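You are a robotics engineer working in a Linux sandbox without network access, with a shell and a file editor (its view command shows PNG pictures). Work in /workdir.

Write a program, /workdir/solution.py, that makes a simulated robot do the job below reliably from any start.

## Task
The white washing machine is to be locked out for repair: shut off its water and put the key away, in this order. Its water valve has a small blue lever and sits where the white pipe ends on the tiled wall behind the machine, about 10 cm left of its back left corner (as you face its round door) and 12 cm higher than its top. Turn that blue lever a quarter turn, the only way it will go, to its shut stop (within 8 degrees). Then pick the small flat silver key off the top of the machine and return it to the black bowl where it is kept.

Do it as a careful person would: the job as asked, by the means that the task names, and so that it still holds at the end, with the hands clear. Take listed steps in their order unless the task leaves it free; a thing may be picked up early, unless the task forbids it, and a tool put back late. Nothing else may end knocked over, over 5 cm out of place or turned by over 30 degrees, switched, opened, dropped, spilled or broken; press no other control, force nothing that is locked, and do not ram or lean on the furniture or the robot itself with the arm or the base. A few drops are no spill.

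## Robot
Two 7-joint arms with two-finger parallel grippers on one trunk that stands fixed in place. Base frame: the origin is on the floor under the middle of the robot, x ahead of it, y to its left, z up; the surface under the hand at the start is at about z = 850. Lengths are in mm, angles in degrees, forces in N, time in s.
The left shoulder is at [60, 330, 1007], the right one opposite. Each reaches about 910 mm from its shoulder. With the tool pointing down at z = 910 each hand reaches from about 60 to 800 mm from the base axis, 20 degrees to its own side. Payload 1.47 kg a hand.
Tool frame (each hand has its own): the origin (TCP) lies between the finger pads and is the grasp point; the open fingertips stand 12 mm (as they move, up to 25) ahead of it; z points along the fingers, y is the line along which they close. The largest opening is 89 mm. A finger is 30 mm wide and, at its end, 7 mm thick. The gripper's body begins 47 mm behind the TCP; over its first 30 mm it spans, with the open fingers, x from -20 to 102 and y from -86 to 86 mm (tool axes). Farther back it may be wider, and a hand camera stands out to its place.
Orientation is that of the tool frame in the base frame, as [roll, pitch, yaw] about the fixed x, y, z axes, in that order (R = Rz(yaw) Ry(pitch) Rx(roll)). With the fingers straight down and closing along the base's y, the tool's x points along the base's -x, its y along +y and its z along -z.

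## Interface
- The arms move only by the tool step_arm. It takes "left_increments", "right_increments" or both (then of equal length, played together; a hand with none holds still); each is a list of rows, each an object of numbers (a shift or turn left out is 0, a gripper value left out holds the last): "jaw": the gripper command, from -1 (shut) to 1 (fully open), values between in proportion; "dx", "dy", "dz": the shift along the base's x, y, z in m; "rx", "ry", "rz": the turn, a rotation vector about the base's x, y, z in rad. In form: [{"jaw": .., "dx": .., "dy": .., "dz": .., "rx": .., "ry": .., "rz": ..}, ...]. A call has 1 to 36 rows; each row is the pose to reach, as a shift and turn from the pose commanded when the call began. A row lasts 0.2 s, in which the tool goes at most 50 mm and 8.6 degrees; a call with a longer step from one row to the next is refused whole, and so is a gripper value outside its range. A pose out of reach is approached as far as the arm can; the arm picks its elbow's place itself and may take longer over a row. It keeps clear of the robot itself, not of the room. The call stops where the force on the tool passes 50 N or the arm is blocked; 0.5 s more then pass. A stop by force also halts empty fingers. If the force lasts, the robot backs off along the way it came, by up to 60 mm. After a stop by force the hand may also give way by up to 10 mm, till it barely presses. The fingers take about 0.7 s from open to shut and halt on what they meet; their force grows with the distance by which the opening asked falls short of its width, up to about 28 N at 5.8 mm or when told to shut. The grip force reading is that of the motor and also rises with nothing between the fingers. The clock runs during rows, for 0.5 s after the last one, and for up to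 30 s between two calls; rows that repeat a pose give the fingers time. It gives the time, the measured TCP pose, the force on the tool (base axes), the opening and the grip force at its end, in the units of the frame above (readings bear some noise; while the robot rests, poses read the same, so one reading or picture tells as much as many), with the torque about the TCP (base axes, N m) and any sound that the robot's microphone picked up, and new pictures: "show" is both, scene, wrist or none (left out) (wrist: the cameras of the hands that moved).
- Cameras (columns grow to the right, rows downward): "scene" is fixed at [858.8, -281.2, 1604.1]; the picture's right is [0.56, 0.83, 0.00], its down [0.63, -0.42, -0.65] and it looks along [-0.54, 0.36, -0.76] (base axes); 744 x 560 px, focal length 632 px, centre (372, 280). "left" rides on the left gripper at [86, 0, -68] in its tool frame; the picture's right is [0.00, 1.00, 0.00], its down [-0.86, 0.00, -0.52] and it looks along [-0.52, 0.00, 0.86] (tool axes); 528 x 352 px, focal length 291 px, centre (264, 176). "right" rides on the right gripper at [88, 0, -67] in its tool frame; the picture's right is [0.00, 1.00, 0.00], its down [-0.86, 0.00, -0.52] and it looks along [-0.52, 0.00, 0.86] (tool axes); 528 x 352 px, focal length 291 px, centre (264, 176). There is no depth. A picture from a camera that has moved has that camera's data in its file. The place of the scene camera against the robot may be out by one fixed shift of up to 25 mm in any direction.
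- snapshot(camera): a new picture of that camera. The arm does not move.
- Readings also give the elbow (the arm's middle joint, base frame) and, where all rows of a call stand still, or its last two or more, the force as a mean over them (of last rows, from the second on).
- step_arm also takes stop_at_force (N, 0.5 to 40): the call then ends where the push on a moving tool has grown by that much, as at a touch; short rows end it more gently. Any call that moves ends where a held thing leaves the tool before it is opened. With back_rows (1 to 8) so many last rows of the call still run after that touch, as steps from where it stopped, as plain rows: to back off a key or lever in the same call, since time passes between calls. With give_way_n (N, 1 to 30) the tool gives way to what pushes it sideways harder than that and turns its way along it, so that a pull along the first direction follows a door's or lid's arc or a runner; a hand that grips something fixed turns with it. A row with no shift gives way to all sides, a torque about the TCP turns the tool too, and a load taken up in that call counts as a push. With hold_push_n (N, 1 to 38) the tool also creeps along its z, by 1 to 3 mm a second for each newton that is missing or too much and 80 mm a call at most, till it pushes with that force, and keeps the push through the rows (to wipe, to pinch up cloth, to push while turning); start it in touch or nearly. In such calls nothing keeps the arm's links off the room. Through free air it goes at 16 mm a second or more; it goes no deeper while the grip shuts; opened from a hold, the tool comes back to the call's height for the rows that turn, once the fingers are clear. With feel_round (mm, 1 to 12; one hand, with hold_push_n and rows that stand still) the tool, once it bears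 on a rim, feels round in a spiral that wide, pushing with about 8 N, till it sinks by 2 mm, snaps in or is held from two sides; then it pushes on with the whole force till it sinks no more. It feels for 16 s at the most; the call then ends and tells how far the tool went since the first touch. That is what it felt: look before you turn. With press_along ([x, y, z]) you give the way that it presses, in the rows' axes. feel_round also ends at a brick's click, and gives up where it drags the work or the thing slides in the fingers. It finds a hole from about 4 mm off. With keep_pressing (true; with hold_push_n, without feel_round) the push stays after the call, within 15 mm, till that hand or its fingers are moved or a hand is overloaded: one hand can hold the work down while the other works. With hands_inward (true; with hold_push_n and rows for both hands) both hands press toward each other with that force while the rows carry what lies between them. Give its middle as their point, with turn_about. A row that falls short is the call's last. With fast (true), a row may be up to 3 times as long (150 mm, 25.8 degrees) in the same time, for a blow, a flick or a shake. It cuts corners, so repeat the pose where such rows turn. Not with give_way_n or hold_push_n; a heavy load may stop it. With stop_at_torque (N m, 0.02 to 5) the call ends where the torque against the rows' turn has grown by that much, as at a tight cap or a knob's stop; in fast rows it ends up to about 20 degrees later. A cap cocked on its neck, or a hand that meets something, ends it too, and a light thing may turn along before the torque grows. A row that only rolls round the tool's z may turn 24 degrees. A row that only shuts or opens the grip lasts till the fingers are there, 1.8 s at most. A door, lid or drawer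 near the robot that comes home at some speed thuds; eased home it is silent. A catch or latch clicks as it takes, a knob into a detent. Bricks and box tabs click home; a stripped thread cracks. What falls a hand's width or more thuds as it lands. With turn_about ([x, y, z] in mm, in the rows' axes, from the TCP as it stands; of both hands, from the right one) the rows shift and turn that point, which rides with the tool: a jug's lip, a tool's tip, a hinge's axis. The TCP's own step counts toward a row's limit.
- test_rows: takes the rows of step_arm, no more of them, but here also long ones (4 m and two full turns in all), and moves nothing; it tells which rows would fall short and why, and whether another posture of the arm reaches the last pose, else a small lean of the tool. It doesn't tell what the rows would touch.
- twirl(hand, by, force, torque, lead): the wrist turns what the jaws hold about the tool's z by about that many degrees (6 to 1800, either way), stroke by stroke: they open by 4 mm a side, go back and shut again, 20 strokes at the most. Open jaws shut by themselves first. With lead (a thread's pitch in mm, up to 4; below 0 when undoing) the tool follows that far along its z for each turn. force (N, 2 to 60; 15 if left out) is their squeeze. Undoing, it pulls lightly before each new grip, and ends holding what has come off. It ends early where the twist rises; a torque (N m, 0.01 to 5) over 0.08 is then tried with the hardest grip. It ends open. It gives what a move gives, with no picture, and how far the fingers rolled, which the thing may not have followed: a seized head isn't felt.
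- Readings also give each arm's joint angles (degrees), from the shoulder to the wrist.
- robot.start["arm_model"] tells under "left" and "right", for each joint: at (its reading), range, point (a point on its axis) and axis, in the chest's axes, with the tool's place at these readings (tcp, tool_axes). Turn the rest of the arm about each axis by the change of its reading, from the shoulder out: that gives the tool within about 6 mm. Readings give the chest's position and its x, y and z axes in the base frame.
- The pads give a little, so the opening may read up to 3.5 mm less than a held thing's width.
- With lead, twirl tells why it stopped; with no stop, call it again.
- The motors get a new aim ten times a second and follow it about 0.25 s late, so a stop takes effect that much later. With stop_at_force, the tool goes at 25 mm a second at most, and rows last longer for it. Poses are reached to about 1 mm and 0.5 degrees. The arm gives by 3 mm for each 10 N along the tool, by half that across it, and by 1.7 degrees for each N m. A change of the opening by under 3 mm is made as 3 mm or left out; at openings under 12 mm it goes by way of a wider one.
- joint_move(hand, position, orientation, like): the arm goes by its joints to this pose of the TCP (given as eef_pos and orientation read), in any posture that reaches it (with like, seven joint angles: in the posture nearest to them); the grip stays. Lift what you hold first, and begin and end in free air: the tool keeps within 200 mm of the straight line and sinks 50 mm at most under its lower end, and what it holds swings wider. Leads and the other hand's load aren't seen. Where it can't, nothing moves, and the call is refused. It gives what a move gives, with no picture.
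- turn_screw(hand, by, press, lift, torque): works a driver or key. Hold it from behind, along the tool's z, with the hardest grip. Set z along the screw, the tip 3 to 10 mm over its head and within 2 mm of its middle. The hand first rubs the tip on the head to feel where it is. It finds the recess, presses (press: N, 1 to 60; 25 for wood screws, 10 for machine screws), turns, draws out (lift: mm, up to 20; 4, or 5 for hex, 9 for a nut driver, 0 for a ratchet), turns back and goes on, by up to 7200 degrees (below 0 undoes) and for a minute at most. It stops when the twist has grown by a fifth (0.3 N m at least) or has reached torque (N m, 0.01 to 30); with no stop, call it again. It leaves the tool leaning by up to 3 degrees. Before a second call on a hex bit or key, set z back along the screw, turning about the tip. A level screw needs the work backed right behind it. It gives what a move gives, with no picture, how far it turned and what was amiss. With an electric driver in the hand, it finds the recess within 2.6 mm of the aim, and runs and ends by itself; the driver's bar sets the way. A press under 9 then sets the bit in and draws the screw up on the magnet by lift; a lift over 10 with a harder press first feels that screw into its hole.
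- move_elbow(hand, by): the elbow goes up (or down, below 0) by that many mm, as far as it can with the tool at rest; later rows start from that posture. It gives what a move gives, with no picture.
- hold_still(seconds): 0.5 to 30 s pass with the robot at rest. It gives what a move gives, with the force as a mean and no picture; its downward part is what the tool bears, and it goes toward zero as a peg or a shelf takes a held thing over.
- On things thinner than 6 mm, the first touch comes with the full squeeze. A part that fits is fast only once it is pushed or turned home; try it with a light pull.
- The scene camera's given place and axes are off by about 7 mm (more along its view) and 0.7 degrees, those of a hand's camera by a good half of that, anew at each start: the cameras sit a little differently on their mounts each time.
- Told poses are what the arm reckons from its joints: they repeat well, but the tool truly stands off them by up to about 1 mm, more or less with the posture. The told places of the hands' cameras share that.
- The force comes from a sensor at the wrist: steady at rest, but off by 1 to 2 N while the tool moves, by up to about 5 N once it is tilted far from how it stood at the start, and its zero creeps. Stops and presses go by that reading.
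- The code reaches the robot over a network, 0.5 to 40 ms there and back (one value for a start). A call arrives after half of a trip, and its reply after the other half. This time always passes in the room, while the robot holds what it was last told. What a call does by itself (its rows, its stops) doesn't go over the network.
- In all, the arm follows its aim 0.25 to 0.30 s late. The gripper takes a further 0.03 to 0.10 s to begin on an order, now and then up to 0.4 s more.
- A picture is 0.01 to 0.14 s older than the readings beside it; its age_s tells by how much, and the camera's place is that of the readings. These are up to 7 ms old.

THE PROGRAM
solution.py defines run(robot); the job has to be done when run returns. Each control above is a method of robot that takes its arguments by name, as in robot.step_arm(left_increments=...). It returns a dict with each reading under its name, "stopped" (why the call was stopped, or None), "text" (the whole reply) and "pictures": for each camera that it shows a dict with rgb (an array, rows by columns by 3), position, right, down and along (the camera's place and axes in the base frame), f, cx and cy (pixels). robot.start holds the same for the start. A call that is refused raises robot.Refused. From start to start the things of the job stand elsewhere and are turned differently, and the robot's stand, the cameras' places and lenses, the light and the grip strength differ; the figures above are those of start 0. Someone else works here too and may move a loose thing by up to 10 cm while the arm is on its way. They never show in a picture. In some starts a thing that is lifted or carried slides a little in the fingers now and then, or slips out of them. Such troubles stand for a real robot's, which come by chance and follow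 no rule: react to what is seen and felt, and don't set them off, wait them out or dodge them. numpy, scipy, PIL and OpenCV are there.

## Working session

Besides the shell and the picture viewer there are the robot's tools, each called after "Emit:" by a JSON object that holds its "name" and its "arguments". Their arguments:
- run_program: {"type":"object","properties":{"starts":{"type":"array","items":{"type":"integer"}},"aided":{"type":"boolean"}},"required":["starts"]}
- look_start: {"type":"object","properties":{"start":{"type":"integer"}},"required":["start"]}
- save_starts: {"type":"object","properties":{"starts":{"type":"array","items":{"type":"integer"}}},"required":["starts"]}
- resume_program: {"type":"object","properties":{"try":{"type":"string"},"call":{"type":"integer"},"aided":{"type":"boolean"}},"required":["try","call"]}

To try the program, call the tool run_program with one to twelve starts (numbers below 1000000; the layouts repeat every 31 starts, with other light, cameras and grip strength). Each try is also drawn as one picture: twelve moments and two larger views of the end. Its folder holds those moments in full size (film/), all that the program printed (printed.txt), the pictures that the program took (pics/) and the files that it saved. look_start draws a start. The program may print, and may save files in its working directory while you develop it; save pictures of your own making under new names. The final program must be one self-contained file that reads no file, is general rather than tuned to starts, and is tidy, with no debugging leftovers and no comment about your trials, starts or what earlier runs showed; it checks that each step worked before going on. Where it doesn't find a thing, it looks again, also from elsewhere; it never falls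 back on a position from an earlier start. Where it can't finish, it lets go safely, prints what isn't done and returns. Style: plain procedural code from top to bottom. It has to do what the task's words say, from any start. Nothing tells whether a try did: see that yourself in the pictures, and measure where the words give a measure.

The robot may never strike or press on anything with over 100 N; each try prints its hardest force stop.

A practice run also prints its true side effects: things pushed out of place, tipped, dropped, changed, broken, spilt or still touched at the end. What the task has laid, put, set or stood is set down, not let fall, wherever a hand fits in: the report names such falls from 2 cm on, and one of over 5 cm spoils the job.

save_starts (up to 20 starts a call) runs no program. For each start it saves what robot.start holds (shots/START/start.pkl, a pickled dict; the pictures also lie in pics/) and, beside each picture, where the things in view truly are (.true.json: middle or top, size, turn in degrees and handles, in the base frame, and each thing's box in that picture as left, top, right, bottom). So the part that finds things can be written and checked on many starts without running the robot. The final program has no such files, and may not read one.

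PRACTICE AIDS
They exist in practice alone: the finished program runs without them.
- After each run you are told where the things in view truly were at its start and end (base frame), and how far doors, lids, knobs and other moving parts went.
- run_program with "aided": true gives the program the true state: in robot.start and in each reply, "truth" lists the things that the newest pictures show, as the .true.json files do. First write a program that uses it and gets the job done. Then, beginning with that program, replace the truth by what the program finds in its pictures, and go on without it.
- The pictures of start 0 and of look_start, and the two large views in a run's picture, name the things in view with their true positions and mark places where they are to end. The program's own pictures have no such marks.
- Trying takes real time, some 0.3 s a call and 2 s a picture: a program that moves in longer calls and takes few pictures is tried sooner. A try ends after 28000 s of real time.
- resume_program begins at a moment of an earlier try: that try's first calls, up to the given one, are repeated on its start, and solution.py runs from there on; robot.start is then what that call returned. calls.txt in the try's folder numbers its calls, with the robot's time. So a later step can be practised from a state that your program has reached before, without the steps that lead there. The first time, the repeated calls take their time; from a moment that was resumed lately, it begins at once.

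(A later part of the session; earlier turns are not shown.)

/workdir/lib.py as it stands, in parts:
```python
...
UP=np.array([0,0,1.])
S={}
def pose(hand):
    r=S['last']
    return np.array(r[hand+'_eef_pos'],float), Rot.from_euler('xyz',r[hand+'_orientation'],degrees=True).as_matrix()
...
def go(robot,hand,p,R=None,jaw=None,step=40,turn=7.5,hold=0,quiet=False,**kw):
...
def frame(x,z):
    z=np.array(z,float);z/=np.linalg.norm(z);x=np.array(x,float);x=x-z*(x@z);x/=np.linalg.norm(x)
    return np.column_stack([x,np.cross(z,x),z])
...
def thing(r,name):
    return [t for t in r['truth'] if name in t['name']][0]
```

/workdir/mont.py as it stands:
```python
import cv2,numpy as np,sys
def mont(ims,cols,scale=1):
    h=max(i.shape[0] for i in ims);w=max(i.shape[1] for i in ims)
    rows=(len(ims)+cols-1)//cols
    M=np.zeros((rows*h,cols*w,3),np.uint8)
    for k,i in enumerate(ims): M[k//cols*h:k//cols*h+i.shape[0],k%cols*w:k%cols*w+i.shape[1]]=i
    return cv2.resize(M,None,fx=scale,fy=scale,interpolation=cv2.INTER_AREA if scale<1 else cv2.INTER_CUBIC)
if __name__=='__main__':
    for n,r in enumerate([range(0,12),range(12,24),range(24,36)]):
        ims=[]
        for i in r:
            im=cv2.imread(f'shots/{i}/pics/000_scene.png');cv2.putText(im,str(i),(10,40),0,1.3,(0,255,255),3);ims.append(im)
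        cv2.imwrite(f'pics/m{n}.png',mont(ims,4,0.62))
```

View /workdir/pics/z.png

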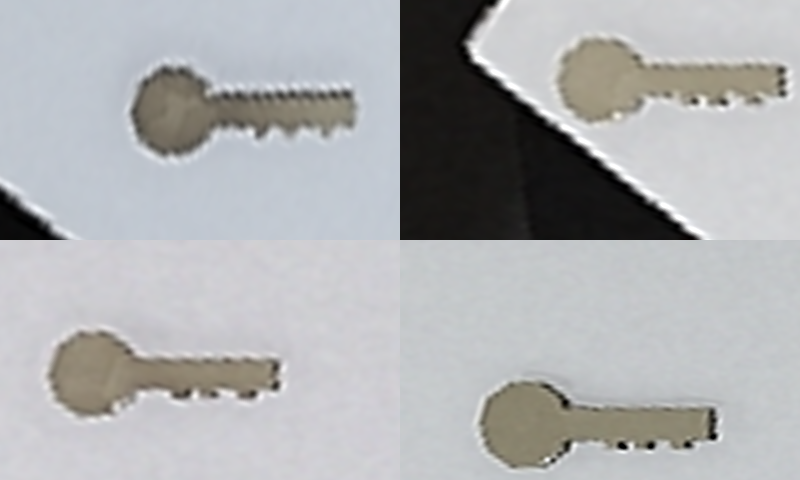

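Emit:
{"name": "run_program", "arguments": {"starts": [0,1,19,21], "aided": true}}

```text
start 0: the program ran to its end; ended at 29 s after 26 calls; force stops 0; side effects: black bowl was pushed out of place; picture: runs/005_start0/film.png
truly, at the start (base frame, mm): washer water lever middle [542.0, 229.0, 970.0], turned to 90.0 degrees (shut 0.0, open 90.0); door key middle [356.0, -141.0, 851.0], turned -95.0 degrees; black bowl middle [612.0, -25.0, 878.0], turned -45.0 degrees
truly, at the end (base frame, mm): washer water lever middle [542.0, 229.0, 970.0], turned to 90.0 degrees (shut 0.0, open 90.0); door key middle [396.0, -132.0, 851.0], turned 61.0 degrees; black bowl middle [725.0, -1.0, 878.0], turned -37.0 degrees; pink rag middle [837.0, -180.0, 871.0], its own corners [[817.0, -103.0, 854.0], [831.0, -231.0, 853.0], [955.0, -222.0, 853.0], [741.0, -194.0, 854.0]], 31% lying open; round wooden board middle [625.0, -350.0, 858.0], turned -15.0 degrees
truly, parts that move: washer water lever turns from 0 (shut) to 90 (open) degrees: 90 at the start, 90 to 90 on the way, 90 at the end; washing machine program dial turns from 0 (shut) to 315 (open) degrees: 0 at the start, 0 to 0 on the way, 0 at the end
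 -0.04, -0.01] w 20.8 27.7 J [20.4, -12.9, 14.5, 146.4, 4.0, 46.5, -53.1] stop None
t 15.2 right want [ 358.1 -123.2  890.6] at [357.9, -123.4, 889.7] [-179.9, 0.5, 84.9] F [0.2, -0.1, -0.4] T [0.01, 0.03, 0.0] w 21.1 28.4 J [20.5, -14.6, 14.2, 145.2, 4.3, 49.4, -53.4] stop None
t 16.8 right want [ 358.1 -123.2  950.6] at [358.5, -123.3, 951.1] [-179.9, 0.5, 84.8] F [0.1, 0.0, -0.3] T [-0.01, 0.02, 0.0] w 21.1 28.1 J [20.7, -19.8, 13.1, 139.0, 4.7, 60.8, -54.1] stop None
[{'name': 'washer water lever', 'centre': [542.0, 229.0, 970.0], 'handles': [[555.0, 216.0, 970.0]], 'moves': 'turns', 'axis': [0.0, 0.0, 1.0], 'pivot': [520.0, 251.0, 970.0], 'now': 90.0, 'shut_open': [0.0, 90.0]}, {'name': 'door key', 'centre': [356.0, -141.0, 927.0], 'size': [56.0, 21.0, 2.0], 'yaw': -96.0, 'tilt': 0, 'foot_top_z': [925.0, 928.0]}, {'name': 'black bowl', 'centre': [612.0, -25.0, 878.0], 'size': [150.0, 146.0, 56.0], 'yaw': -45.0, 'tilt': 0, 'foot_top_z': [850.0, 906.0]}, {'name': 'round wooden board', 'centre': [625.0, -350.0, 858.0], 'size': [326.0, 326.0, 16.0], 'yaw': -15.0, 'tilt': 0, 'foot_top_z': [850.0, 866.0]}]
t 18.4 right want [614.5  -7.3 950.6] at [443.7, -84.6, 951.2] [-179.9, 0.2, 84.8] F [0.3, 0.1, 0.2] T [-0.01, 0.03, 0.0] w 0.0 22.0 J [19.0, -1.6, 13.5, 121.4, 0.3, 60.3, -52.5] stop stopped in row 6 (right hand): the held thing left the tool; the commanded pose is now the measured one
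t 21.6 right want [614.5  -7.3 900.6] at [614.4, -7.4, 901.0] [180.0, 0.2, 84.8] F [-0.3, -0.2, 1.4] T [-0.03, 0.02, -0.01] w 0.0 23.0 J [22.3, 38.0, 11.5, 74.9, -7.8, 67.9, -50.4] stop None
t 24.4 right want [614.5  -7.3 872.6] at [613.9, -7.8, 885.7] [180.0, 0.2, 84.9] F [-0.2, 0.0, -0.2] T [-0.01, -0.02, 0.0] w 0.0 22.9 J [22.2, 38.6, 11.5, 76.6, -8.0, 65.8, -50.3] stop stopped in row 11 (right hand): the force on the tool changed by as much as was asked; the commanded pose now lies on the row's line, as far along as the tool got
t 25.8 right want None at [614.4, -6.9, 885.8] [180.0, 0.2, 84.9] F [-0.1, -0.1, 0.1] T [0.01, -0.01, 0.0] w 33.9 0.1 J [22.3, 38.8, 11.5, 76.2, -8.0, 65.9, -50.3] stop None
t 27.5 right want [614.5  -7.3 975.6] at [614.9, -7.7, 975.2] [180.0, 0.2, 84.9] F [0.2, -0.2, -0.4] T [0.03, 0.03, -0.01] w 33.9 0.1 J [22.7, 36.6, 12.1, 65.0, -7.4, 79.2, -51.0] stop None
t 28.9 right want [614.5  -7.3 995.6] at [614.6, -7.1, 995.9] [179.9, 0.1, 84.8] F [0.1, 0.0, -0.2] T [0.0, 0.03, 0.0] w 88.3 0.1 J [23.0, 36.6, 12.1, 61.6, -7.4, 82.4, -51.1] stop None

start 1: the program ran to its end; ended at 32 s after 26 calls; force stops 0; side effects: none; picture: runs/005_start1/film.png
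truly, at the start (base frame, mm): washer water lever middle [542.0, 229.0, 970.0], turned to 90.0 degrees (shut 0.0, open 90.0); door key middle [281.0, -206.0, 851.0], turned -7.0 degrees; black bowl middle [612.0, -25.0, 878.0], turned -45.0 degrees; washing machine soap drawer middle [363.0, -216.0, 770.0], slid to 0.0 (shut 0.0, open 200.0); round wooden board middle [624.0, -350.0, 858.0], turned -15.0 degrees
truly, at the end (base frame, mm): washer water lever middle [542.0, 229.0, 970.0], turned to 90.0 degrees (shut 0.0, open 90.0); door key middle [612.0, -25.0, 858.0], turned -7.0 degrees; black bowl middle [612.0, -25.0, 878.0], turned -45.0 degrees; pink rag middle [837.0, -181.0, 871.0], its own corners [[817.0, -103.0, 854.0], [831.0, -231.0, 853.0], [955.0, -222.0, 853.0], [741.0, -194.0, 854.0]], 31% lying open; round wooden board middle [624.0, -350.0, 858.0], turned -15.0 degrees
truly, parts that move: washer water lever turns from 0 (shut) to 90 (open) degrees: 90 at the start, 90 to 90 on the way, 90 at the end; washing machine soap drawer slides from 0 (shut) to 200 (open) mm: 0 at the start, 0 to 0 on the way, 0 at the end; washing machine program dial turns from 0 (shut) to 315 (open) degrees: 0 at the start, 0 to 0 on the way, 0 at the end
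0.2, -6.8] F [-0.1, -0.3, -0.4] T [0.04, -0.01, 0.0] w 20.8 27.2 J [11.3, -47.3, 21.4, 166.2, 17.8, 60.2, 23.9] stop None
t 18.4 right want [ 264.1 -203.5  950.5] at [264.0, -204.7, 951.0] [-180.0, -0.2, -6.8] F [-0.3, 0.0, -0.1] T [-0.01, -0.03, 0.0] w 20.8 26.7 J [10.2, -51.3, 18.1, 157.9, 14.6, 72.3, 24.1] stop None
[{'name': 'washer water lever', 'centre': [542.0, 229.0, 970.0], 'handles': [[555.0, 216.0, 970.0]], 'moves': 'turns', 'axis': [0.0, 0.0, 1.0], 'pivot': [520.0, 251.0, 970.0], 'now': 90.0, 'shut_open': [0.0, 90.0]}, {'name': 'door key', 'centre': [281.0, -207.0, 927.0], 'size': [56.0, 21.0, 2.0], 'yaw': -7.0, 'tilt': 0, 'foot_top_z': [925.0, 928.0]}, {'name': 'black bowl', 'centre': [612.0, -25.0, 878.0], 'size': [150.0, 146.0, 56.0], 'yaw': -45.0, 'tilt': 0, 'foot_top_z': [850.0, 906.0]}, {'name': 'washing machine program dial', 'centre': [426.0, -408.0, 776.0], 'handles': [[425.0, -410.0, 776.0]], 'moves': 'turns', 'axis': [0.71, 0.71, 0.0], 'pivot': [433.0, -401.0, 776.0], 'now': 0.0, 'shut_open': [0.0, 315.0]}, {'name': 'round wooden board', 'centre': [624.0, -350.0, 858.0], 'size': [326.0, 326.0, 16.0], 'yaw': -15.0, 'tilt': 0, 'foot_top_z': [850.0, 866.0]}]
t 22.7 right want [595.  -22.7 950.5] at [595.3, -22.3, 949.8] [-180.0, -0.2, -6.8] F [-0.5, -0.1, -0.4] T [0.0, -0.08, 0.0] w 20.8 26.6 J [11.4, 32.3, 25.7, 78.7, -14.3, 72.1, 44.9] stop None
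t 24.1 right want [595.  -22.7 900.5] at [594.4, -21.4, 900.4] [-180.0, -0.2, -6.8] F [-0.3, 0.1, 0.4] T [-0.02, -0.05, -0.01] w 20.8 26.9 J [11.5, 34.1, 24.8, 84.0, -15.2, 65.0, 45.7] stop None
t 27.7 right want [595.  -22.7 872.5] at [595.2, -22.8, 882.3] [-180.0, -0.2, -6.8] F [-0.4, 0.0, 0.2] T [0.0, -0.04, 0.0] w 20.8 27.1 J [11.5, 35.1, 24.3, 85.4, -15.6, 62.7, 45.9] stop stopped in row 15 (right hand): the force on the tool changed by as much as was asked; the commanded pose now lies on the row's line, as far along as the tool got
t 28.8 right want None at [595.1, -22.8, 882.1] [-180.0, -0.2, -6.8] F [-0.4, -0.4, -0.1] T [0.06, -0.06, 0.0] w 33.6 0.0 J [11.5, 35.1, 24.3, 85.4, -15.6, 62.7, 45.9] stop None
t 30.8 right want [595.  -22.7 975.5] at [594.7, -22.9, 975.4] [-180.0, -0.2, -6.8] F [-0.1, -0.2, -0.2] T [0.02, -0.02, 0.01] w 33.6 0.0 J [12.4, 31.3, 24.9, 75.6, -13.2, 75.7, 44.1] stop None
t 32.1 right want [595.  -22.7 995.5] at [595.0, -23.0, 995.4] [-180.0, -0.2, -6.8] F [-0.3, 0.2, -0.1] T [-0.03, -0.04, 0.01] w 88.8 0.0 J [12.9, 31.2, 24.8, 72.4, -12.9, 78.9, 43.8] stop None

start 19: the program ran to its end; ended at 27 s after 26 calls; force stops 0; side effects: none; picture: runs/005_start19/film.png
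truly, at the start (base frame, mm): washer water lever middle [542.0, 229.0, 970.0], turned to 90.0 degrees (shut 0.0, open 90.0); door key middle [535.0, 75.0, 851.0], turned -128.0 degrees; black bowl middle [612.0, -25.0, 878.0], turned -45.0 degrees; washing machine soap drawer middle [363.0, -216.0, 770.0], slid to 0.0 (shut 0.0, open 200.0)
truly, at the end (base frame, mm): washer water lever middle [542.0, 229.0, 970.0], turned to 90.0 degrees (shut 0.0, open 90.0); door key middle [521.0, 76.0, 851.0], turned -92.0 degrees; black bowl middle [621.0, -25.0, 878.0], turned -56.0 degrees; pink rag middle [837.0, -181.0, 871.0], its own corners [[817.0, -103.0, 854.0], [831.0, -231.0, 853.0], [955.0, -222.0, 853.0], [741.0, -194.0, 854.0]], 31% lying open; round wooden board middle [624.0, -350.0, 858.0], turned -15.0 degrees
truly, parts that move: washer water lever turns from 0 (shut) to 90 (open) degrees: 90 at the start, 90 to 90 on the way, 90 at the end; washing machine soap drawer slides from 0 (shut) to 200 (open) mm: 0 at the start, 0 to 0 on the way, 0 at the end
.8, 0.0, 52.0] F [0.2, 0.0, 0.1] T [-0.01, 0.03, 0.0] w 21.2 27.9 J [45.2, 38.0, -6.5, 76.5, 4.5, 65.8, -13.7] stop None
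t 16.5 right want [546.5  89.  950.5] at [545.9, 89.4, 920.0] [-179.9, -0.1, 52.0] F [0.3, -0.3, -0.2] T [0.03, 0.06, 0.0] w 0.0 23.1 J [45.0, 36.8, -6.3, 73.3, 4.2, 70.1, -13.4] stop stopped in row 3 (right hand): the held thing left the tool; the commanded pose is now the measured one
[{'name': 'washer water lever', 'centre': [542.0, 229.0, 970.0], 'handles': [[555.0, 216.0, 970.0]], 'moves': 'turns', 'axis': [0.0, 0.0, 1.0], 'pivot': [520.0, 251.0, 970.0], 'now': 90.0, 'shut_open': [0.0, 90.0]}, {'name': 'door key', 'centre': [521.0, 76.0, 851.0], 'size': [56.0, 21.0, 2.0], 'yaw': -92.0, 'tilt': 180, 'foot_top_z': [850.0, 852.0]}, {'name': 'black bowl', 'centre': [612.0, -25.0, 878.0], 'size': [150.0, 146.0, 56.0], 'yaw': -45.0, 'tilt': 0, 'foot_top_z': [850.0, 906.0]}, {'name': 'pink rag', 'centre': [837.0, -181.0, 871.0], 'corners': [[955.0, -222.0, 853.0], [783.0, -77.0, 876.0], [741.0, -194.0, 854.0], [849.0, -255.0, 881.0]], 'top_z': 903.0, 'own_corners': [[817.0, -103.0, 854.0], [831.0, -231.0, 853.0], [955.0, -222.0, 853.0], [741.0, -194.0, 854.0]], 'lies_open': 0.31}]
t 18.6 right want [636.9 -11.6 950.5] at [636.9, -12.0, 950.0] [-179.8, 0.0, 52.0] F [0.3, -0.5, 0.2] T [0.06, 0.05, 0.0] w 0.0 22.2 J [33.1, 41.1, -7.4, 61.3, 5.2, 77.9, -25.5] stop None
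t 20.0 right want [636.9 -11.6 900.5] at [636.8, -11.4, 900.9] [-179.8, 0.0, 52.0] F [-0.2, -0.2, 0.5] T [0.01, -0.02, -0.01] w 0.0 22.5 J [33.3, 42.0, -7.0, 67.8, 5.2, 70.5, -25.7] stop None
t 22.9 right want [636.9 -11.6 872.5] at [637.0, -11.5, 886.8] [-179.8, 0.0, 52.0] F [-0.5, 0.0, 0.6] T [-0.03, -0.01, 0.0] w 0.0 22.3 J [33.2, 42.6, -6.9, 69.2, 5.2, 68.6, -25.7] stop stopped in row 12 (right hand): the force on the tool changed by as much as was asked; the commanded pose now lies on the row's line, as far along as the tool got
t 24.2 right want None at [637.1, -11.4, 887.5] [-179.9, -0.1, 52.0] F [-0.4, 0.6, 1.6] T [0.02, 0.0, 0.01] w 33.6 0.0 J [33.2, 42.5, -6.9, 69.2, 5.2, 68.5, -25.7] stop None
t 26.0 right want [636.9 -11.6 975.5] at [636.9, -12.1, 974.5] [-179.8, 0.0, 51.9] F [0.2, -0.1, -0.1] T [0.0, 0.04, -0.01] w 33.9 0.0 J [32.3, 41.5, -6.5, 56.6, 4.5, 82.2, -25.1] stop None
t 27.3 right want [636.9 -11.6 995.5] at [636.7, -11.4, 996.0] [-179.8, 0.1, 51.9] F [-0.1, 0.1, -0.1] T [-0.02, 0.0, -0.01] w 88.7 0.1 J [32.0, 42.7, -6.3, 51.1, 4.4, 86.6, -24.8] stop None

start 21: the program ran to its end; ended at 33 s after 26 calls; force stops 0; side effects: none; picture: runs/005_start21/film.png
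truly, at the start (base frame, mm): washer water lever middle [542.0, 229.0, 970.0], turned to 90.0 degrees (shut 0.0, open 90.0); door key middle [304.0, -250.0, 851.0], turned 150.0 degrees; black bowl middle [612.0, -25.0, 878.0], turned -45.0 degrees; washing machine soap drawer middle [363.0, -216.0, 770.0], slid to 0.0 (shut 0.0, open 200.0)
truly, at the end (base frame, mm): washer water lever middle [542.0, 229.0, 970.0], turned to 90.0 degrees (shut 0.0, open 90.0); door key middle [309.0, -241.0, 851.0], turned 150.0 degrees; black bowl middle [612.0, -31.0, 878.0], turned -48.0 degrees; pink rag middle [837.0, -180.0, 871.0], its own corners [[817.0, -103.0, 854.0], [831.0, -231.0, 853.0], [955.0, -222.0, 853.0], [741.0, -194.0, 854.0]], 31% lying open; round wooden board middle [625.0, -350.0, 858.0], turned -15.0 degrees; washing machine soap drawer middle [363.0, -216.0, 770.0], slid to 0.0 (shut 0.0, open 200.0)
truly, parts that move: washer water lever turns from 0 (shut) to 90 (open) degrees: 90 at the start, 90 to 90 on the way, 90 at the end; washing machine soap drawer slides from 0 (shut) to 200 (open) mm: 0 at the start, 0 to 0 on the way, 0 at the end; washing machine program dial turns from 0 (shut) to 315 (open) degrees: 0 at the start, 0 to 0 on the way, 0 at the end; washing machine power button slides from 0 (shut) to 2 (open) mm: -0 at the start, -0 to -0 on the way, -0 at the end
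9.5, 0.0, 150.1] F [-0.1, -0.1, 0.1] T [0.02, -0.02, 0.0] w 0.0 22.7 J [35.7, -43.1, -17.8, 154.2, -12.7, 67.7, -122.8] stop None
[{'name': 'washer water lever', 'centre': [542.0, 229.0, 970.0], 'handles': [[555.0, 216.0, 970.0]], 'moves': 'turns', 'axis': [0.0, 0.0, 1.0], 'pivot': [520.0, 251.0, 970.0], 'now': 90.0, 'shut_open': [0.0, 90.0]}, {'name': 'door key', 'centre': [309.0, -241.0, 851.0], 'size': [56.0, 21.0, 2.0], 'yaw': 150.0, 'tilt': 0, 'foot_top_z': [850.0, 852.0]}, {'name': 'black bowl', 'centre': [612.0, -25.0, 878.0], 'size': [150.0, 146.0, 56.0], 'yaw': -45.0, 'tilt': 0, 'foot_top_z': [850.0, 906.0]}, {'name': 'washing machine soap drawer', 'centre': [363.0, -216.0, 770.0], 'handles': [[286.0, -287.0, 751.0]], 'moves': 'slides', 'axis': [-0.71, -0.71, 0.0], 'now': 0.0, 'shut_open': [0.0, 200.0]}, {'name': 'washing machine program dial', 'centre': [426.0, -408.0, 776.0], 'handles': [[425.0, -410.0, 776.0]], 'moves': 'turns', 'axis': [0.71, 0.71, 0.0], 'pivot': [434.0, -401.0, 776.0], 'now': 0.0, 'shut_open': [0.0, 315.0]}, {'name': 'round wooden board', 'centre': [625.0, -350.0, 858.0], 'size': [326.0, 326.0, 16.0], 'yaw': -15.0, 'tilt': 0, 'foot_top_z': [850.0, 866.0]}]
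t 22.8 right want [622.7 -41.8 951. ] at [622.8, -43.0, 950.9] [179.6, -0.1, 150.0] F [0.1, -0.1, -0.1] T [0.0, 0.0, 0.0] w 0.0 22.0 J [37.7, 34.1, -15.8, 73.6, 9.5, 73.3, -128.2] stop None
t 24.2 right want [622.7 -41.8 901. ] at [623.4, -41.1, 901.7] [179.6, -0.1, 150.1] F [-0.1, -0.1, 0.1] T [0.01, -0.02, 0.0] w 0.0 22.4 J [39.2, 36.2, -17.0, 78.7, 11.2, 66.4, -129.2] stop None
t 28.5 right want [622.7 -41.8 873. ] at [622.5, -41.7, 880.0] [179.6, -0.1, 150.1] F [-1.1, -0.8, 3.5] T [-0.02, 0.04, 0.0] w 0.0 22.7 J [39.0, 37.1, -16.4, 80.9, 11.3, 63.4, -129.4] stop stopped in row 18 (right hand): the force on the tool changed by as much as was asked; the commanded pose now lies on the row's line, as far along as the tool got
t 29.9 right want None at [622.4, -41.4, 880.4] [179.6, -0.1, 150.0] F [-0.5, 1.1, 1.3] T [0.02, 0.0, -0.01] w 33.5 0.0 J [39.0, 37.0, -16.4, 80.8, 11.3, 63.4, -129.3] stop None
t 31.9 right want [622.7 -41.8 976. ] at [623.2, -42.7, 975.0] [179.6, -0.1, 150.0] F [0.0, -0.1, 0.1] T [0.02, 0.0, 0.0] w 34.1 0.1 J [37.4, 33.8, -15.7, 70.0, 9.2, 77.0, -127.9] stop None
t 33.3 right want [622.7 -41.8 996. ] at [621.7, -42.0, 996.2] [179.4, 0.0, 150.1] F [0.1, -0.1, 0.1] T [0.01, 0.01, 0.0] w 88.4 0.1 J [37.1, 33.4, -15.5, 67.2, 8.9, 80.0, -127.5] stop None
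```

```bash
cd /workdir; for s in 0 1 19 21; do grep '^t ' runs/005_start$s/printed.txt | sed -n '3,9p' | sed 's/J \[[^]]*\]//; s/T \[[^]]*\]//' | cut -c1-200  ; echo; done; python3 - <<'E'
import pickle,cv2
from mont import mont
ims=[]
for s in (0,1,19,21):
    for k in (2,3,4,5):
        p=pickle.load(open(f'/workdir/runs/005_start{s}/a{k}.pkl','rb'))
        im=p[0]['rgb'][...,::-1].copy();cv2.putText(im,f'{s} a{k}',(5,18),0,.6,(0,0,255),2);ims.append(im)
        print(s,k,[(t['centre'],t['yaw'],t['tilt'],t['foot_top_z']) for t in p[2] if 'key' in t['name']])
cv2.imwrite('/workdir/pics/z.png',mont(ims,4,.9))
E
```

```text
t 5.6 right want [ 356. -141.  951.] at [355.6, -141.3, 951.4] [180.0, 0.5, 84.9] F [0.4, -0.1, 0.1]  w 89.0 0.0  stop None
t 7.0 right want [ 357.5 -123.6  896. ] at [357.6, -123.3, 896.2] [-179.9, 0.5, 84.9] F [0.0, 0.1, 0.1]  w 35.5 0.1  stop None
t 11.5 right want [ 357.5 -123.6  866. ] at [358.1, -123.1, 874.8] [-179.9, 0.5, 84.9] F [0.0, 0.0, 0.2]  w 35.5 0.1  stop stopped in row 20 (right hand): the force on the tool changed by as much as w
t 12.5 right want None at [358.2, -123.1, 874.9] [-179.9, 0.5, 84.9] F [-0.1, 0.0, -0.1]  w 35.5 0.0  stop None
t 13.9 right want None at [358.1, -123.2, 875.6] [180.0, 0.4, 84.9] F [0.5, -0.1, 1.9]  w 20.8 27.7  stop None
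t 15.2 right want [ 358.1 -123.2  890.6] at [357.9, -123.4, 889.7] [-179.9, 0.5, 84.9] F [0.2, -0.1, -0.4]  w 21.1 28.4  stop None
t 16.8 right want [ 358.1 -123.2  950.6] at [358.5, -123.3, 951.1] [-179.9, 0.5, 84.8] F [0.1, 0.0, -0.3]  w 21.1 28.1  stop None

t 7.3 right want [ 281. -206.  951.] at [281.4, -206.1, 950.5] [180.0, 0.4, -6.9] F [-0.4, -0.2, 0.0]  w 88.8 0.1  stop None
t 8.7 right want [ 263.6 -203.9  896. ] at [263.4, -203.7, 896.6] [-180.0, -0.2, -6.8] F [-0.4, 0.0, -0.1]  w 35.6 0.1  stop None
t 13.3 right want [ 263.6 -203.9  866. ] at [263.8, -203.8, 874.7] [-180.0, -0.2, -6.8] F [-0.7, -0.3, 0.9]  w 35.6 0.0  stop stopped in row 21 (right hand): the force on the tool changed by as much a
t 14.3 right want None at [263.9, -203.8, 874.7] [-180.0, -0.2, -6.8] F [-0.4, -0.1, 0.2]  w 35.6 0.1  stop None
t 15.5 right want None at [264.1, -203.5, 875.5] [-180.0, -0.2, -6.8] F [0.2, 0.5, 2.0]  w 20.8 27.3  stop None
t 16.8 right want [ 264.1 -203.5  890.5] at [263.5, -203.7, 889.7] [-180.0, -0.2, -6.8] F [-0.1, -0.3, -0.4]  w 20.8 27.2  stop None
t 18.4 right want [ 264.1 -203.5  950.5] at [264.0, -204.7, 951.0] [-180.0, -0.2, -6.8] F [-0.3, 0.0, -0.1]  w 20.8 26.7  stop None

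t 5.9 right want [535.  75. 951.] at [535.6, 75.0, 950.6] [-179.8, 0.2, 51.9] F [0.1, -0.3, 0.1]  w 88.7 0.1  stop None
t 7.3 right want [545.8  88.8 896. ] at [545.5, 88.8, 895.8] [-179.8, 0.0, 52.0] F [-0.2, 0.1, 0.3]  w 36.0 0.2  stop None
t 11.8 right want [545.8  88.8 866. ] at [546.1, 88.7, 874.7] [-179.9, 0.0, 52.0] F [-0.2, -0.4, 0.5]  w 36.0 0.1  stop stopped in row 20 (right hand): the force on the tool changed by as much as was 
t 12.8 right want None at [546.2, 88.8, 874.7] [-179.8, 0.0, 52.0] F [0.0, -0.3, 0.5]  w 36.0 0.1  stop None
t 14.1 right want None at [546.5, 89.0, 875.5] [-179.9, -0.1, 52.0] F [0.8, -0.3, 2.1]  w 21.2 28.1  stop None
t 15.5 right want [546.5  89.  890.5] at [545.5, 88.6, 889.0] [-179.8, 0.0, 52.0] F [0.2, 0.0, 0.1]  w 21.2 27.9  stop None
t 16.5 right want [546.5  89.  950.5] at [545.9, 89.4, 920.0] [-179.9, -0.1, 52.0] F [0.3, -0.3, -0.2]  w 0.0 23.1  stop stopped in row 3 (right hand): the held thing left the tool; the commanded pose

t 6.9 right want [ 304. -250.  951.] at [304.0, -250.0, 950.7] [179.7, -0.3, 150.1] F [-0.1, 0.1, 0.1]  w 88.8 0.0  stop None
t 8.3 right want [ 319.2 -258.8  896. ] at [319.2, -258.4, 896.2] [179.4, -0.1, 150.1] F [-0.1, 0.0, 0.0]  w 36.0 0.1  stop None
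t 13.3 right want [ 319.2 -258.8  866. ] at [319.5, -258.8, 874.1] [179.4, -0.1, 150.1] F [0.0, 0.0, 0.5]  w 36.0 0.1  stop stopped in row 22 (right hand): the force on the tool changed by as much as 
t 14.3 right want None at [319.5, -258.8, 874.2] [179.4, -0.1, 150.1] F [0.0, 0.1, 0.2]  w 36.0 0.1  stop None
t 15.8 right want None at [319.9, -258.4, 876.0] [179.5, -0.1, 150.0] F [-1.6, -0.3, 5.2]  w 0.0 21.8  stop None
t 16.7 right want [ 319.9 -258.4  891. ] at [319.1, -258.6, 883.9] [179.6, 0.0, 150.0] F [0.0, 0.0, 0.2]  w 0.0 22.4  stop stopped in row 3 (right hand): the held thing left the tool; the commanded po
t 18.4 right want [ 319.9 -258.4  951. ] at [319.7, -257.8, 950.7] [179.5, 0.0, 150.1] F [-0.1, -0.1, 0.1]  w 0.0 22.7  stop None

0 2 [([356.0, -141.0, 851.0], -95.0, 0, [850.0, 852.0])]
0 3 [([356.0, -141.0, 851.0], -95.0, 0, [850.0, 852.0])]
0 4 [([356.0, -141.0, 851.0], -96.0, 0, [850.0, 853.0])]
0 5 [([356.0, -141.0, 865.0], -96.0, 0, [864.0, 867.0])]
1 2 [([281.0, -206.0, 851.0], -7.0, 0, [850.0, 852.0])]
1 3 [([281.0, -206.0, 851.0], -7.0, 0, [850.0, 852.0])]
1 4 [([281.0, -206.0, 851.0], -7.0, 0, [850.0, 853.0])]
1 5 [([281.0, -206.0, 865.0], -7.0, 0, [864.0, 867.0])]
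19 2 [([535.0, 75.0, 851.0], -128.0, 0, [850.0, 852.0])]
19 3 [([535.0, 75.0, 851.0], -128.0, 0, [850.0, 852.0])]
19 4 [([535.0, 75.0, 851.0], -130.0, 0, [850.0, 853.0])]
19 5 [([534.0, 74.0, 865.0], -130.0, 0, [864.0, 866.0])]
21 2 [([304.0, -250.0, 851.0], 150.0, 0, [850.0, 852.0])]
21 3 [([304.0, -250.0, 851.0], 150.0, 0, [850.0, 852.0])]
21 4 [([310.0, -241.0, 851.0], 150.0, 0, [850.0, 853.0])]
21 5 [([309.0, -241.0, 851.0], 150.0, 0, [850.0, 852.0])]
```

View /workdir/pics/z.png

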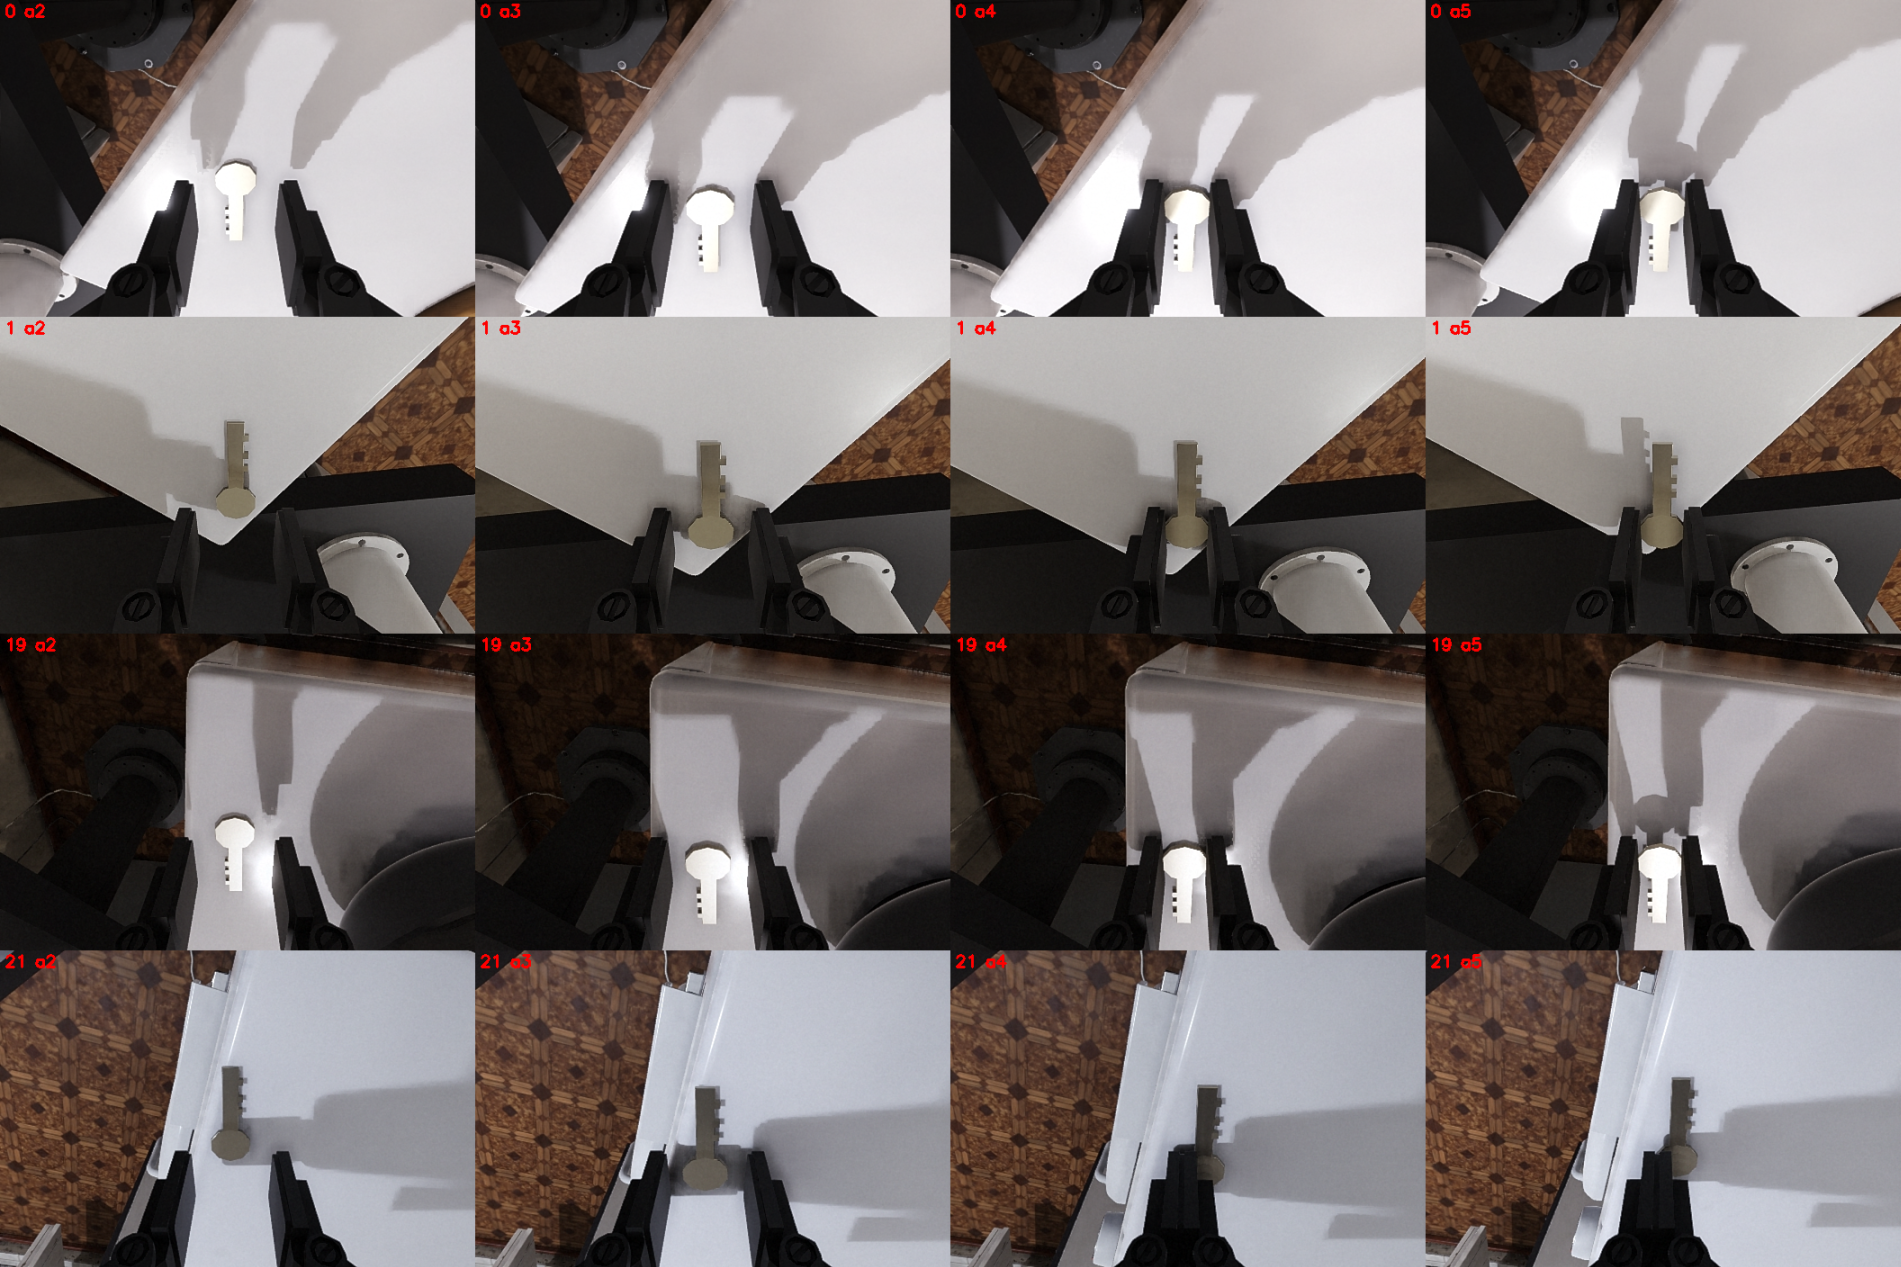

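```bash
cd /workdir; cat >> lib.py <<'E'
def jaw(w): return w/44.5-1
def hd(a): return np.array([np.cos(np.radians(a)),np.sin(np.radians(a)),0])
def key(robot): return thing(robot.snapshot(camera='right'),'key')
def raw(robot,rows,**kw):
    r=robot.step_arm(right_increments=rows,**kw);S['last']=r;return r
E
cat lib.py > solution.py; cat >> solution.py <<'E'
def g(robot,*a,**k): return go(robot,'right',*a,quiet=True,**k)
def trial(robot,K,along,flip,press,width,opening=34,cross=0,pitch=0):
    c=np.array(K['centre']);c[2]=851
    a=(K['yaw']+cross+10)%180-10
    if flip: a=a-180 if a>60 else a+180
    R=frame(hd(a),-UP);R=R@Rot.from_euler('y',pitch,degrees=True).as_matrix()
    h=c+hd(K['yaw'])*along-UP-R[:,2]*25
    g(robot,h+UP*20,R,jaw=jaw(opening),hold=2)
    g(robot,h+UP*5,R)
    g(robot,h-UP*8,R,step=1,stop_at_force=2.5)
    z0=pose('right')[0][2]
    if press: raw(robot,[{'dz':-press/1000}]*2)
    f0=S['last']['right_force'][2]
    r=raw(robot,[{'jaw':jaw(width) if width else -1}]*2)
    w0=r['right_gripper_width'];f1=r['right_force'][2];z1=pose('right')[0][2];ff=r['right_finger_force']
    p,_=pose('right')
    r=g(robot,p+UP*20,step=4);w1=r['right_gripper_width']
    K1=key(robot);d1=np.array(K1['centre'])-pose('right')[0]
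    r=raw(robot,[{'dx':.02*np.sin(k*np.pi/3),'dy':.02*np.sin(k*np.pi/6)} for k in range(1,37)])
    K2=key(robot);d2=np.array(K2['centre'])-pose('right')[0]
    print(f'along {along} press {press} width {width} cross {cross} pitch {pitch}: z {z0:.1f} {z1:.1f} F {f0} {f1} w {w0} {w1} {r["right_gripper_width"]} ff {ff} dz {d1[2]:.1f} {d2[2]:.1f} tilt {K1["tilt"]} {K2["tilt"]}', 'LOST' if r['right_gripper_width']<3 else '')
    g(robot,p+UP*4);g(robot,p-UP*3,step=1,stop_at_force=2.5)
    raw(robot,[{'jaw':jaw(opening)}]*2)
    g(robot,p+UP*50)
    return key(robot)
def run(robot):
    S['last']=robot.start
    go(robot,'left',[280,300,1150],quiet=True)
    K=thing(robot.start,'key')
    g(robot,np.array(K['centre'])+UP*100)
    K=thing(robot.snapshot(camera='scene'),'key')
    for along,press,width in [(-17.5,0,0),(-17.5,0,0),(-17.5,1.5,0),(-17.5,3,0),(-17.5,1.5,19.5),(11,0,0),(11,1.5,0),(11,3,0),(-17.5,-.7,0),(11,-.7,0)]:
        K=trial(robot,K,along,0,press,width)
    K=trial(robot,K,0,0,1.5,0,opening=68,cross=90)
E
```

```text
(no output)
```

Emit:
{"name": "run_program", "arguments": {"starts": [0,12], "aided": true}}

```text
start 0: the program ran to its end; ended at 217 s after 154 calls; force stops 0; side effects: none; picture: runs/006_start0/film.png
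truly, at the start (base frame, mm): washer water lever middle [542.0, 229.0, 970.0], turned to 90.0 degrees (shut 0.0, open 90.0); door key middle [356.0, -141.0, 851.0], turned -95.0 degrees; black bowl middle [612.0, -25.0, 878.0], turned -45.0 degrees
truly, at the end (base frame, mm): washer water lever middle [542.0, 229.0, 970.0], turned to 90.0 degrees (shut 0.0, open 90.0); door key middle [405.0, -101.0, 851.0], turned -72.0 degrees; black bowl middle [612.0, -25.0, 878.0], turned -45.0 degrees; round wooden board middle [625.0, -350.0, 858.0], turned -15.0 degrees
truly, parts that move: washer water lever turns from 0 (shut) to 90 (open) degrees: 90 at the start, 90 to 90 on the way, 90 at the end; washing machine program dial turns from 0 (shut) to 315 (open) degrees: 0 at the start, 0 to 0 on the way, 0 at the end
along -17.5 press 0 width 0 cross 0 pitch 0: z 874.9 875.5 F 0.2 2.0 w 20.8 0.0 0.0 ff 28.4 dz -43.8 -43.4 tilt 0 0 LOST
along -17.5 press 0 width 0 cross 0 pitch 0: z 874.9 875.5 F 0.1 1.7 w 20.8 20.8 0.0 ff 27.7 dz -24.2 -43.6 tilt 0 0 LOST
along -17.5 press 1.5 width 0 cross 0 pitch 0: z 874.9 875.6 F 2.8 4.4 w 20.8 20.8 0.0 ff 27.4 dz -24.5 -41.9 tilt 1 0 LOST
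along -17.5 press 3 width 0 cross 0 pitch 0: z 875.0 875.5 F 6.2 8.6 w 20.8 20.8 9.9 ff 26.3 dz -24.0 -40.8 tilt 0 0 
along -17.5 press 1.5 width 19.5 cross 0 pitch 0: z 874.9 875.4 F 2.8 5.2 w 20.8 20.8 20.8 ff 15.8 dz -24.1 -24.0 tilt 0 0 
along 11 press 0 width 0 cross 0 pitch 0: z 874.9 877.0 F 0.4 4.3 w 0.0 0.0 0.0 ff 22.3 dz -33.3 -33.1 tilt 0 0 LOST
along 11 press 1.5 width 0 cross 0 pitch 0: z 874.9 876.8 F 2.6 8.3 w 0.0 0.0 0.0 ff 22.5 dz -32.7 -32.1 tilt 0 0 LOST
along 11 press 3 width 0 cross 0 pitch 0: z 874.7 875.3 F 6.4 7.8 w 8.0 8.0 8.0 ff 28.1 dz -23.9 -24.1 tilt 0 0 
along -17.5 press -0.7 width 0 cross 0 pitch 0: z 874.6 876.9 F -0.1 3.7 w 0.0 0.0 0.0 ff 21.9 dz -33.4 -33.0 tilt 0 0 LOST
along 11 press -0.7 width 0 cross 0 pitch 0: z 875.0 876.9 F -0.1 2.5 w 0.0 0.0 0.0 ff 22.4 dz -34.8 -34.7 tilt 0 0 LOST
along 0 press 1.5 width 0 cross 90 pitch 0: z 869.6 872.3 F 2.3 8.4 w 56.0 56.0 0.0 ff 27.6 dz -21.3 -36.7 tilt 0 0 LOST

start 12: the program ran to its end; ended at 225 s after 154 calls; force stops 1, the hardest at 50 N; side effects: none; picture: runs/006_start12/film.png
truly, at the start (base frame, mm): washer water lever middle [542.0, 229.0, 970.0], turned to 90.0 degrees (shut 0.0, open 90.0); door key middle [375.0, -146.0, 851.0], turned -74.0 degrees; black bowl middle [612.0, -25.0, 878.0], turned -45.0 degrees; washing machine soap drawer middle [363.0, -216.0, 770.0], slid to 0.0 (shut 0.0, open 200.0)
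truly, at the end (base frame, mm): washer water lever middle [542.0, 229.0, 970.0], turned to 90.0 degrees (shut 0.0, open 90.0); door key middle [332.0, -161.0, 851.0], turned -45.0 degrees; black bowl middle [612.0, -25.0, 878.0], turned -45.0 degrees; round wooden board middle [624.0, -350.0, 858.0], turned -15.0 degrees
truly, parts that move: washer water lever turns from 0 (shut) to 90 (open) degrees: 90 at the start, 90 to 90 on the way, 90 at the end; washing machine soap drawer slides from 0 (shut) to 200 (open) mm: 0 at the start, 0 to 0 on the way, 0 at the end; washing machine program dial turns from 0 (shut) to 315 (open) degrees: 0 at the start, 0 to 0 on the way, 0 at the end
along -17.5 press 0 width 0 cross 0 pitch 0: z 875.4 875.9 F 0.7 1.6 w 20.6 20.6 0.0 ff 27.9 dz -24.4 -44.3 tilt 0 0 LOST
along -17.5 press 0 width 0 cross 0 pitch 0: z 875.0 875.9 F 0.6 2.3 w 20.6 20.6 20.6 ff 27.9 dz -24.3 -24.8 tilt 0 0 
along -17.5 press 1.5 width 0 cross 0 pitch 0: z 875.2 875.8 F 2.6 5.4 w 21.3 21.3 0.0 ff 27.8 dz -24.6 -42.9 tilt 0 0 LOST
along -17.5 press 3 width 0 cross 0 pitch 0: z 875.3 876.0 F 6.2 6.4 w 21.3 21.3 21.3 ff 26.4 dz -24.6 -24.3 tilt 0 0 
along -17.5 press 1.5 width 19.5 cross 0 pitch 0: z 875.4 875.9 F 2.6 4.9 w 20.6 20.6 20.6 ff 17.5 dz -24.1 -24.6 tilt 0 0 
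along 11 press 0 width 0 cross 0 pitch 0: z 874.9 877.2 F 0.8 4.7 w 0.0 0.0 0.0 ff 21.9 dz -33.9 -33.7 tilt 0 0 LOST
along 11 press 1.5 width 0 cross 0 pitch 0: z 875.4 875.7 F 2.6 3.6 w 8.0 8.0 8.0 ff 27.9 dz -24.0 -24.5 tilt 0 0 
along 11 press 3 width 0 cross 0 pitch 0: z 875.2 875.4 F 6.4 6.4 w 8.0 8.0 8.0 ff 27.8 dz -24.5 -24.7 tilt 0 0 
along -17.5 press -0.7 width 0 cross 0 pitch 0: z 875.1 877.5 F -0.3 1.9 w 0.0 0.0 0.0 ff 21.8 dz -33.8 -33.3 tilt 0 0 LOST
along 11 press -0.7 width 0 cross 0 pitch 0: z 875.3 877.2 F 0.3 2.3 w 0.0 0.0 0.0 ff 21.9 dz -34.9 -34.6 tilt 0 0 LOST
along 0 press 1.5 width 0 cross 90 pitch 0: z 869.7 872.6 F 2.9 8.3 w 56.0 56.0 0.0 ff 28.2 dz -21.4 -37.5 tilt 1 0 LOST
```

```bash
cd /workdir; cat lib.py > solution.py; cat >> solution.py <<'E'
def g(robot,*a,**k):
    r=go(robot,'right',*a,quiet=True,**k)
    if r['stopped'] and 'as was asked' not in r['stopped']: print('   stop:',r['stopped'][:90])
    return r
def trial(robot,K,along,press,width,opening=26,pitch=0):
    c=np.array(K['centre']);c[2]=851
    a=(K['yaw']+10)%180-10
    R=frame(hd(a),-UP);R=R@Rot.from_euler('y',pitch,degrees=True).as_matrix()
    h=c+hd(K['yaw'])*along-UP-R[:,2]*25+UP*15*abs(np.sin(np.radians(pitch)))
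    if pitch: h=h+R[:,0]*12*np.sign(-R[2,0])*-1
    g(robot,h+UP*20,R,jaw=jaw(opening),hold=2)
    g(robot,h+UP*5,R)
    g(robot,h-UP*8,R,step=1,stop_at_force=2.5)
    z0=pose('right')[0][2]
    if press: raw(robot,[{'dz':-press/1000}]*2)
    f0=S['last']['right_force'][2]
    r=raw(robot,[{'jaw':jaw(width) if width else -1}]*2)
    if r['stopped']: print('   stop:',r['stopped'][:90])
    w0=r['right_gripper_width'];f1=r['right_force'][2];z1=pose('right')[0][2];ff=r['right_finger_force']
    p,_=pose('right')
    r=g(robot,p+UP*20,step=4);w1=r['right_gripper_width'];t0=r['t']
    for _ in range(3):
        if r['right_gripper_width']<min(w0-1,5) or r['stopped']: break
        r=raw(robot,[{'dx':.02*np.sin(k*np.pi/3),'dy':.02*np.sin(k*np.pi/6)} for k in range(1,37)])
    K2=key(robot);d2=np.array(K2['centre'])-pose('right')[0]
    print(f'al {along} pr {press} w {width} pi {pitch}: z {z0:.1f} {z1:.1f} F {f0} {f1} w {w0} {w1} {r["right_gripper_width"]} ff {ff} dz {d2[2]:.1f} tilt {K2["tilt"]}', f'LOST {r["t"]-t0:.0f}' if K2['centre'][2]<853 else '')
    g(robot,p+UP*6);g(robot,p-UP*3,step=1,stop_at_force=2.5)
    raw(robot,[{'jaw':jaw(opening)}]*2)
    g(robot,p+UP*50)
    return key(robot)
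def run(robot):
    S['last']=robot.start
    go(robot,'left',[280,300,1150],quiet=True)
    K=thing(robot.start,'key')
    g(robot,np.array(K['centre'])+UP*100)
    K=thing(robot.snapshot(camera='scene'),'key')
    for along,press,width,op,pi in [(13,3,0,26,0),(13,5,0,26,0),(13,3,6.5,26,0),(13,5,6.5,26,0),(-17.5,5,19.5,34,0),(-17.5,5,0,34,0),(13,4,0,26,8)]*2:
        K=trial(robot,K,along,press,width,op,pi)
E
python3 - <<'E'
import pickle,cv2
from mont import mont
ims=[]
for s,k in ((0,3),(1,5),(21,4)):
    p=pickle.load(open(f'/workdir/runs/005_start{s}/a{k}.pkl','rb'))
    im=p[0]['rgb'][180:300,180:340,::-1]/255.
    ims.append(cv2.resize((im**.45*255).astype('uint8'),None,fx=4,fy=4,interpolation=cv2.INTER_CUBIC))
cv2.imwrite('/workdir/pics/z.png',mont(ims,3,.9))
E
```

```text
(no output)
```

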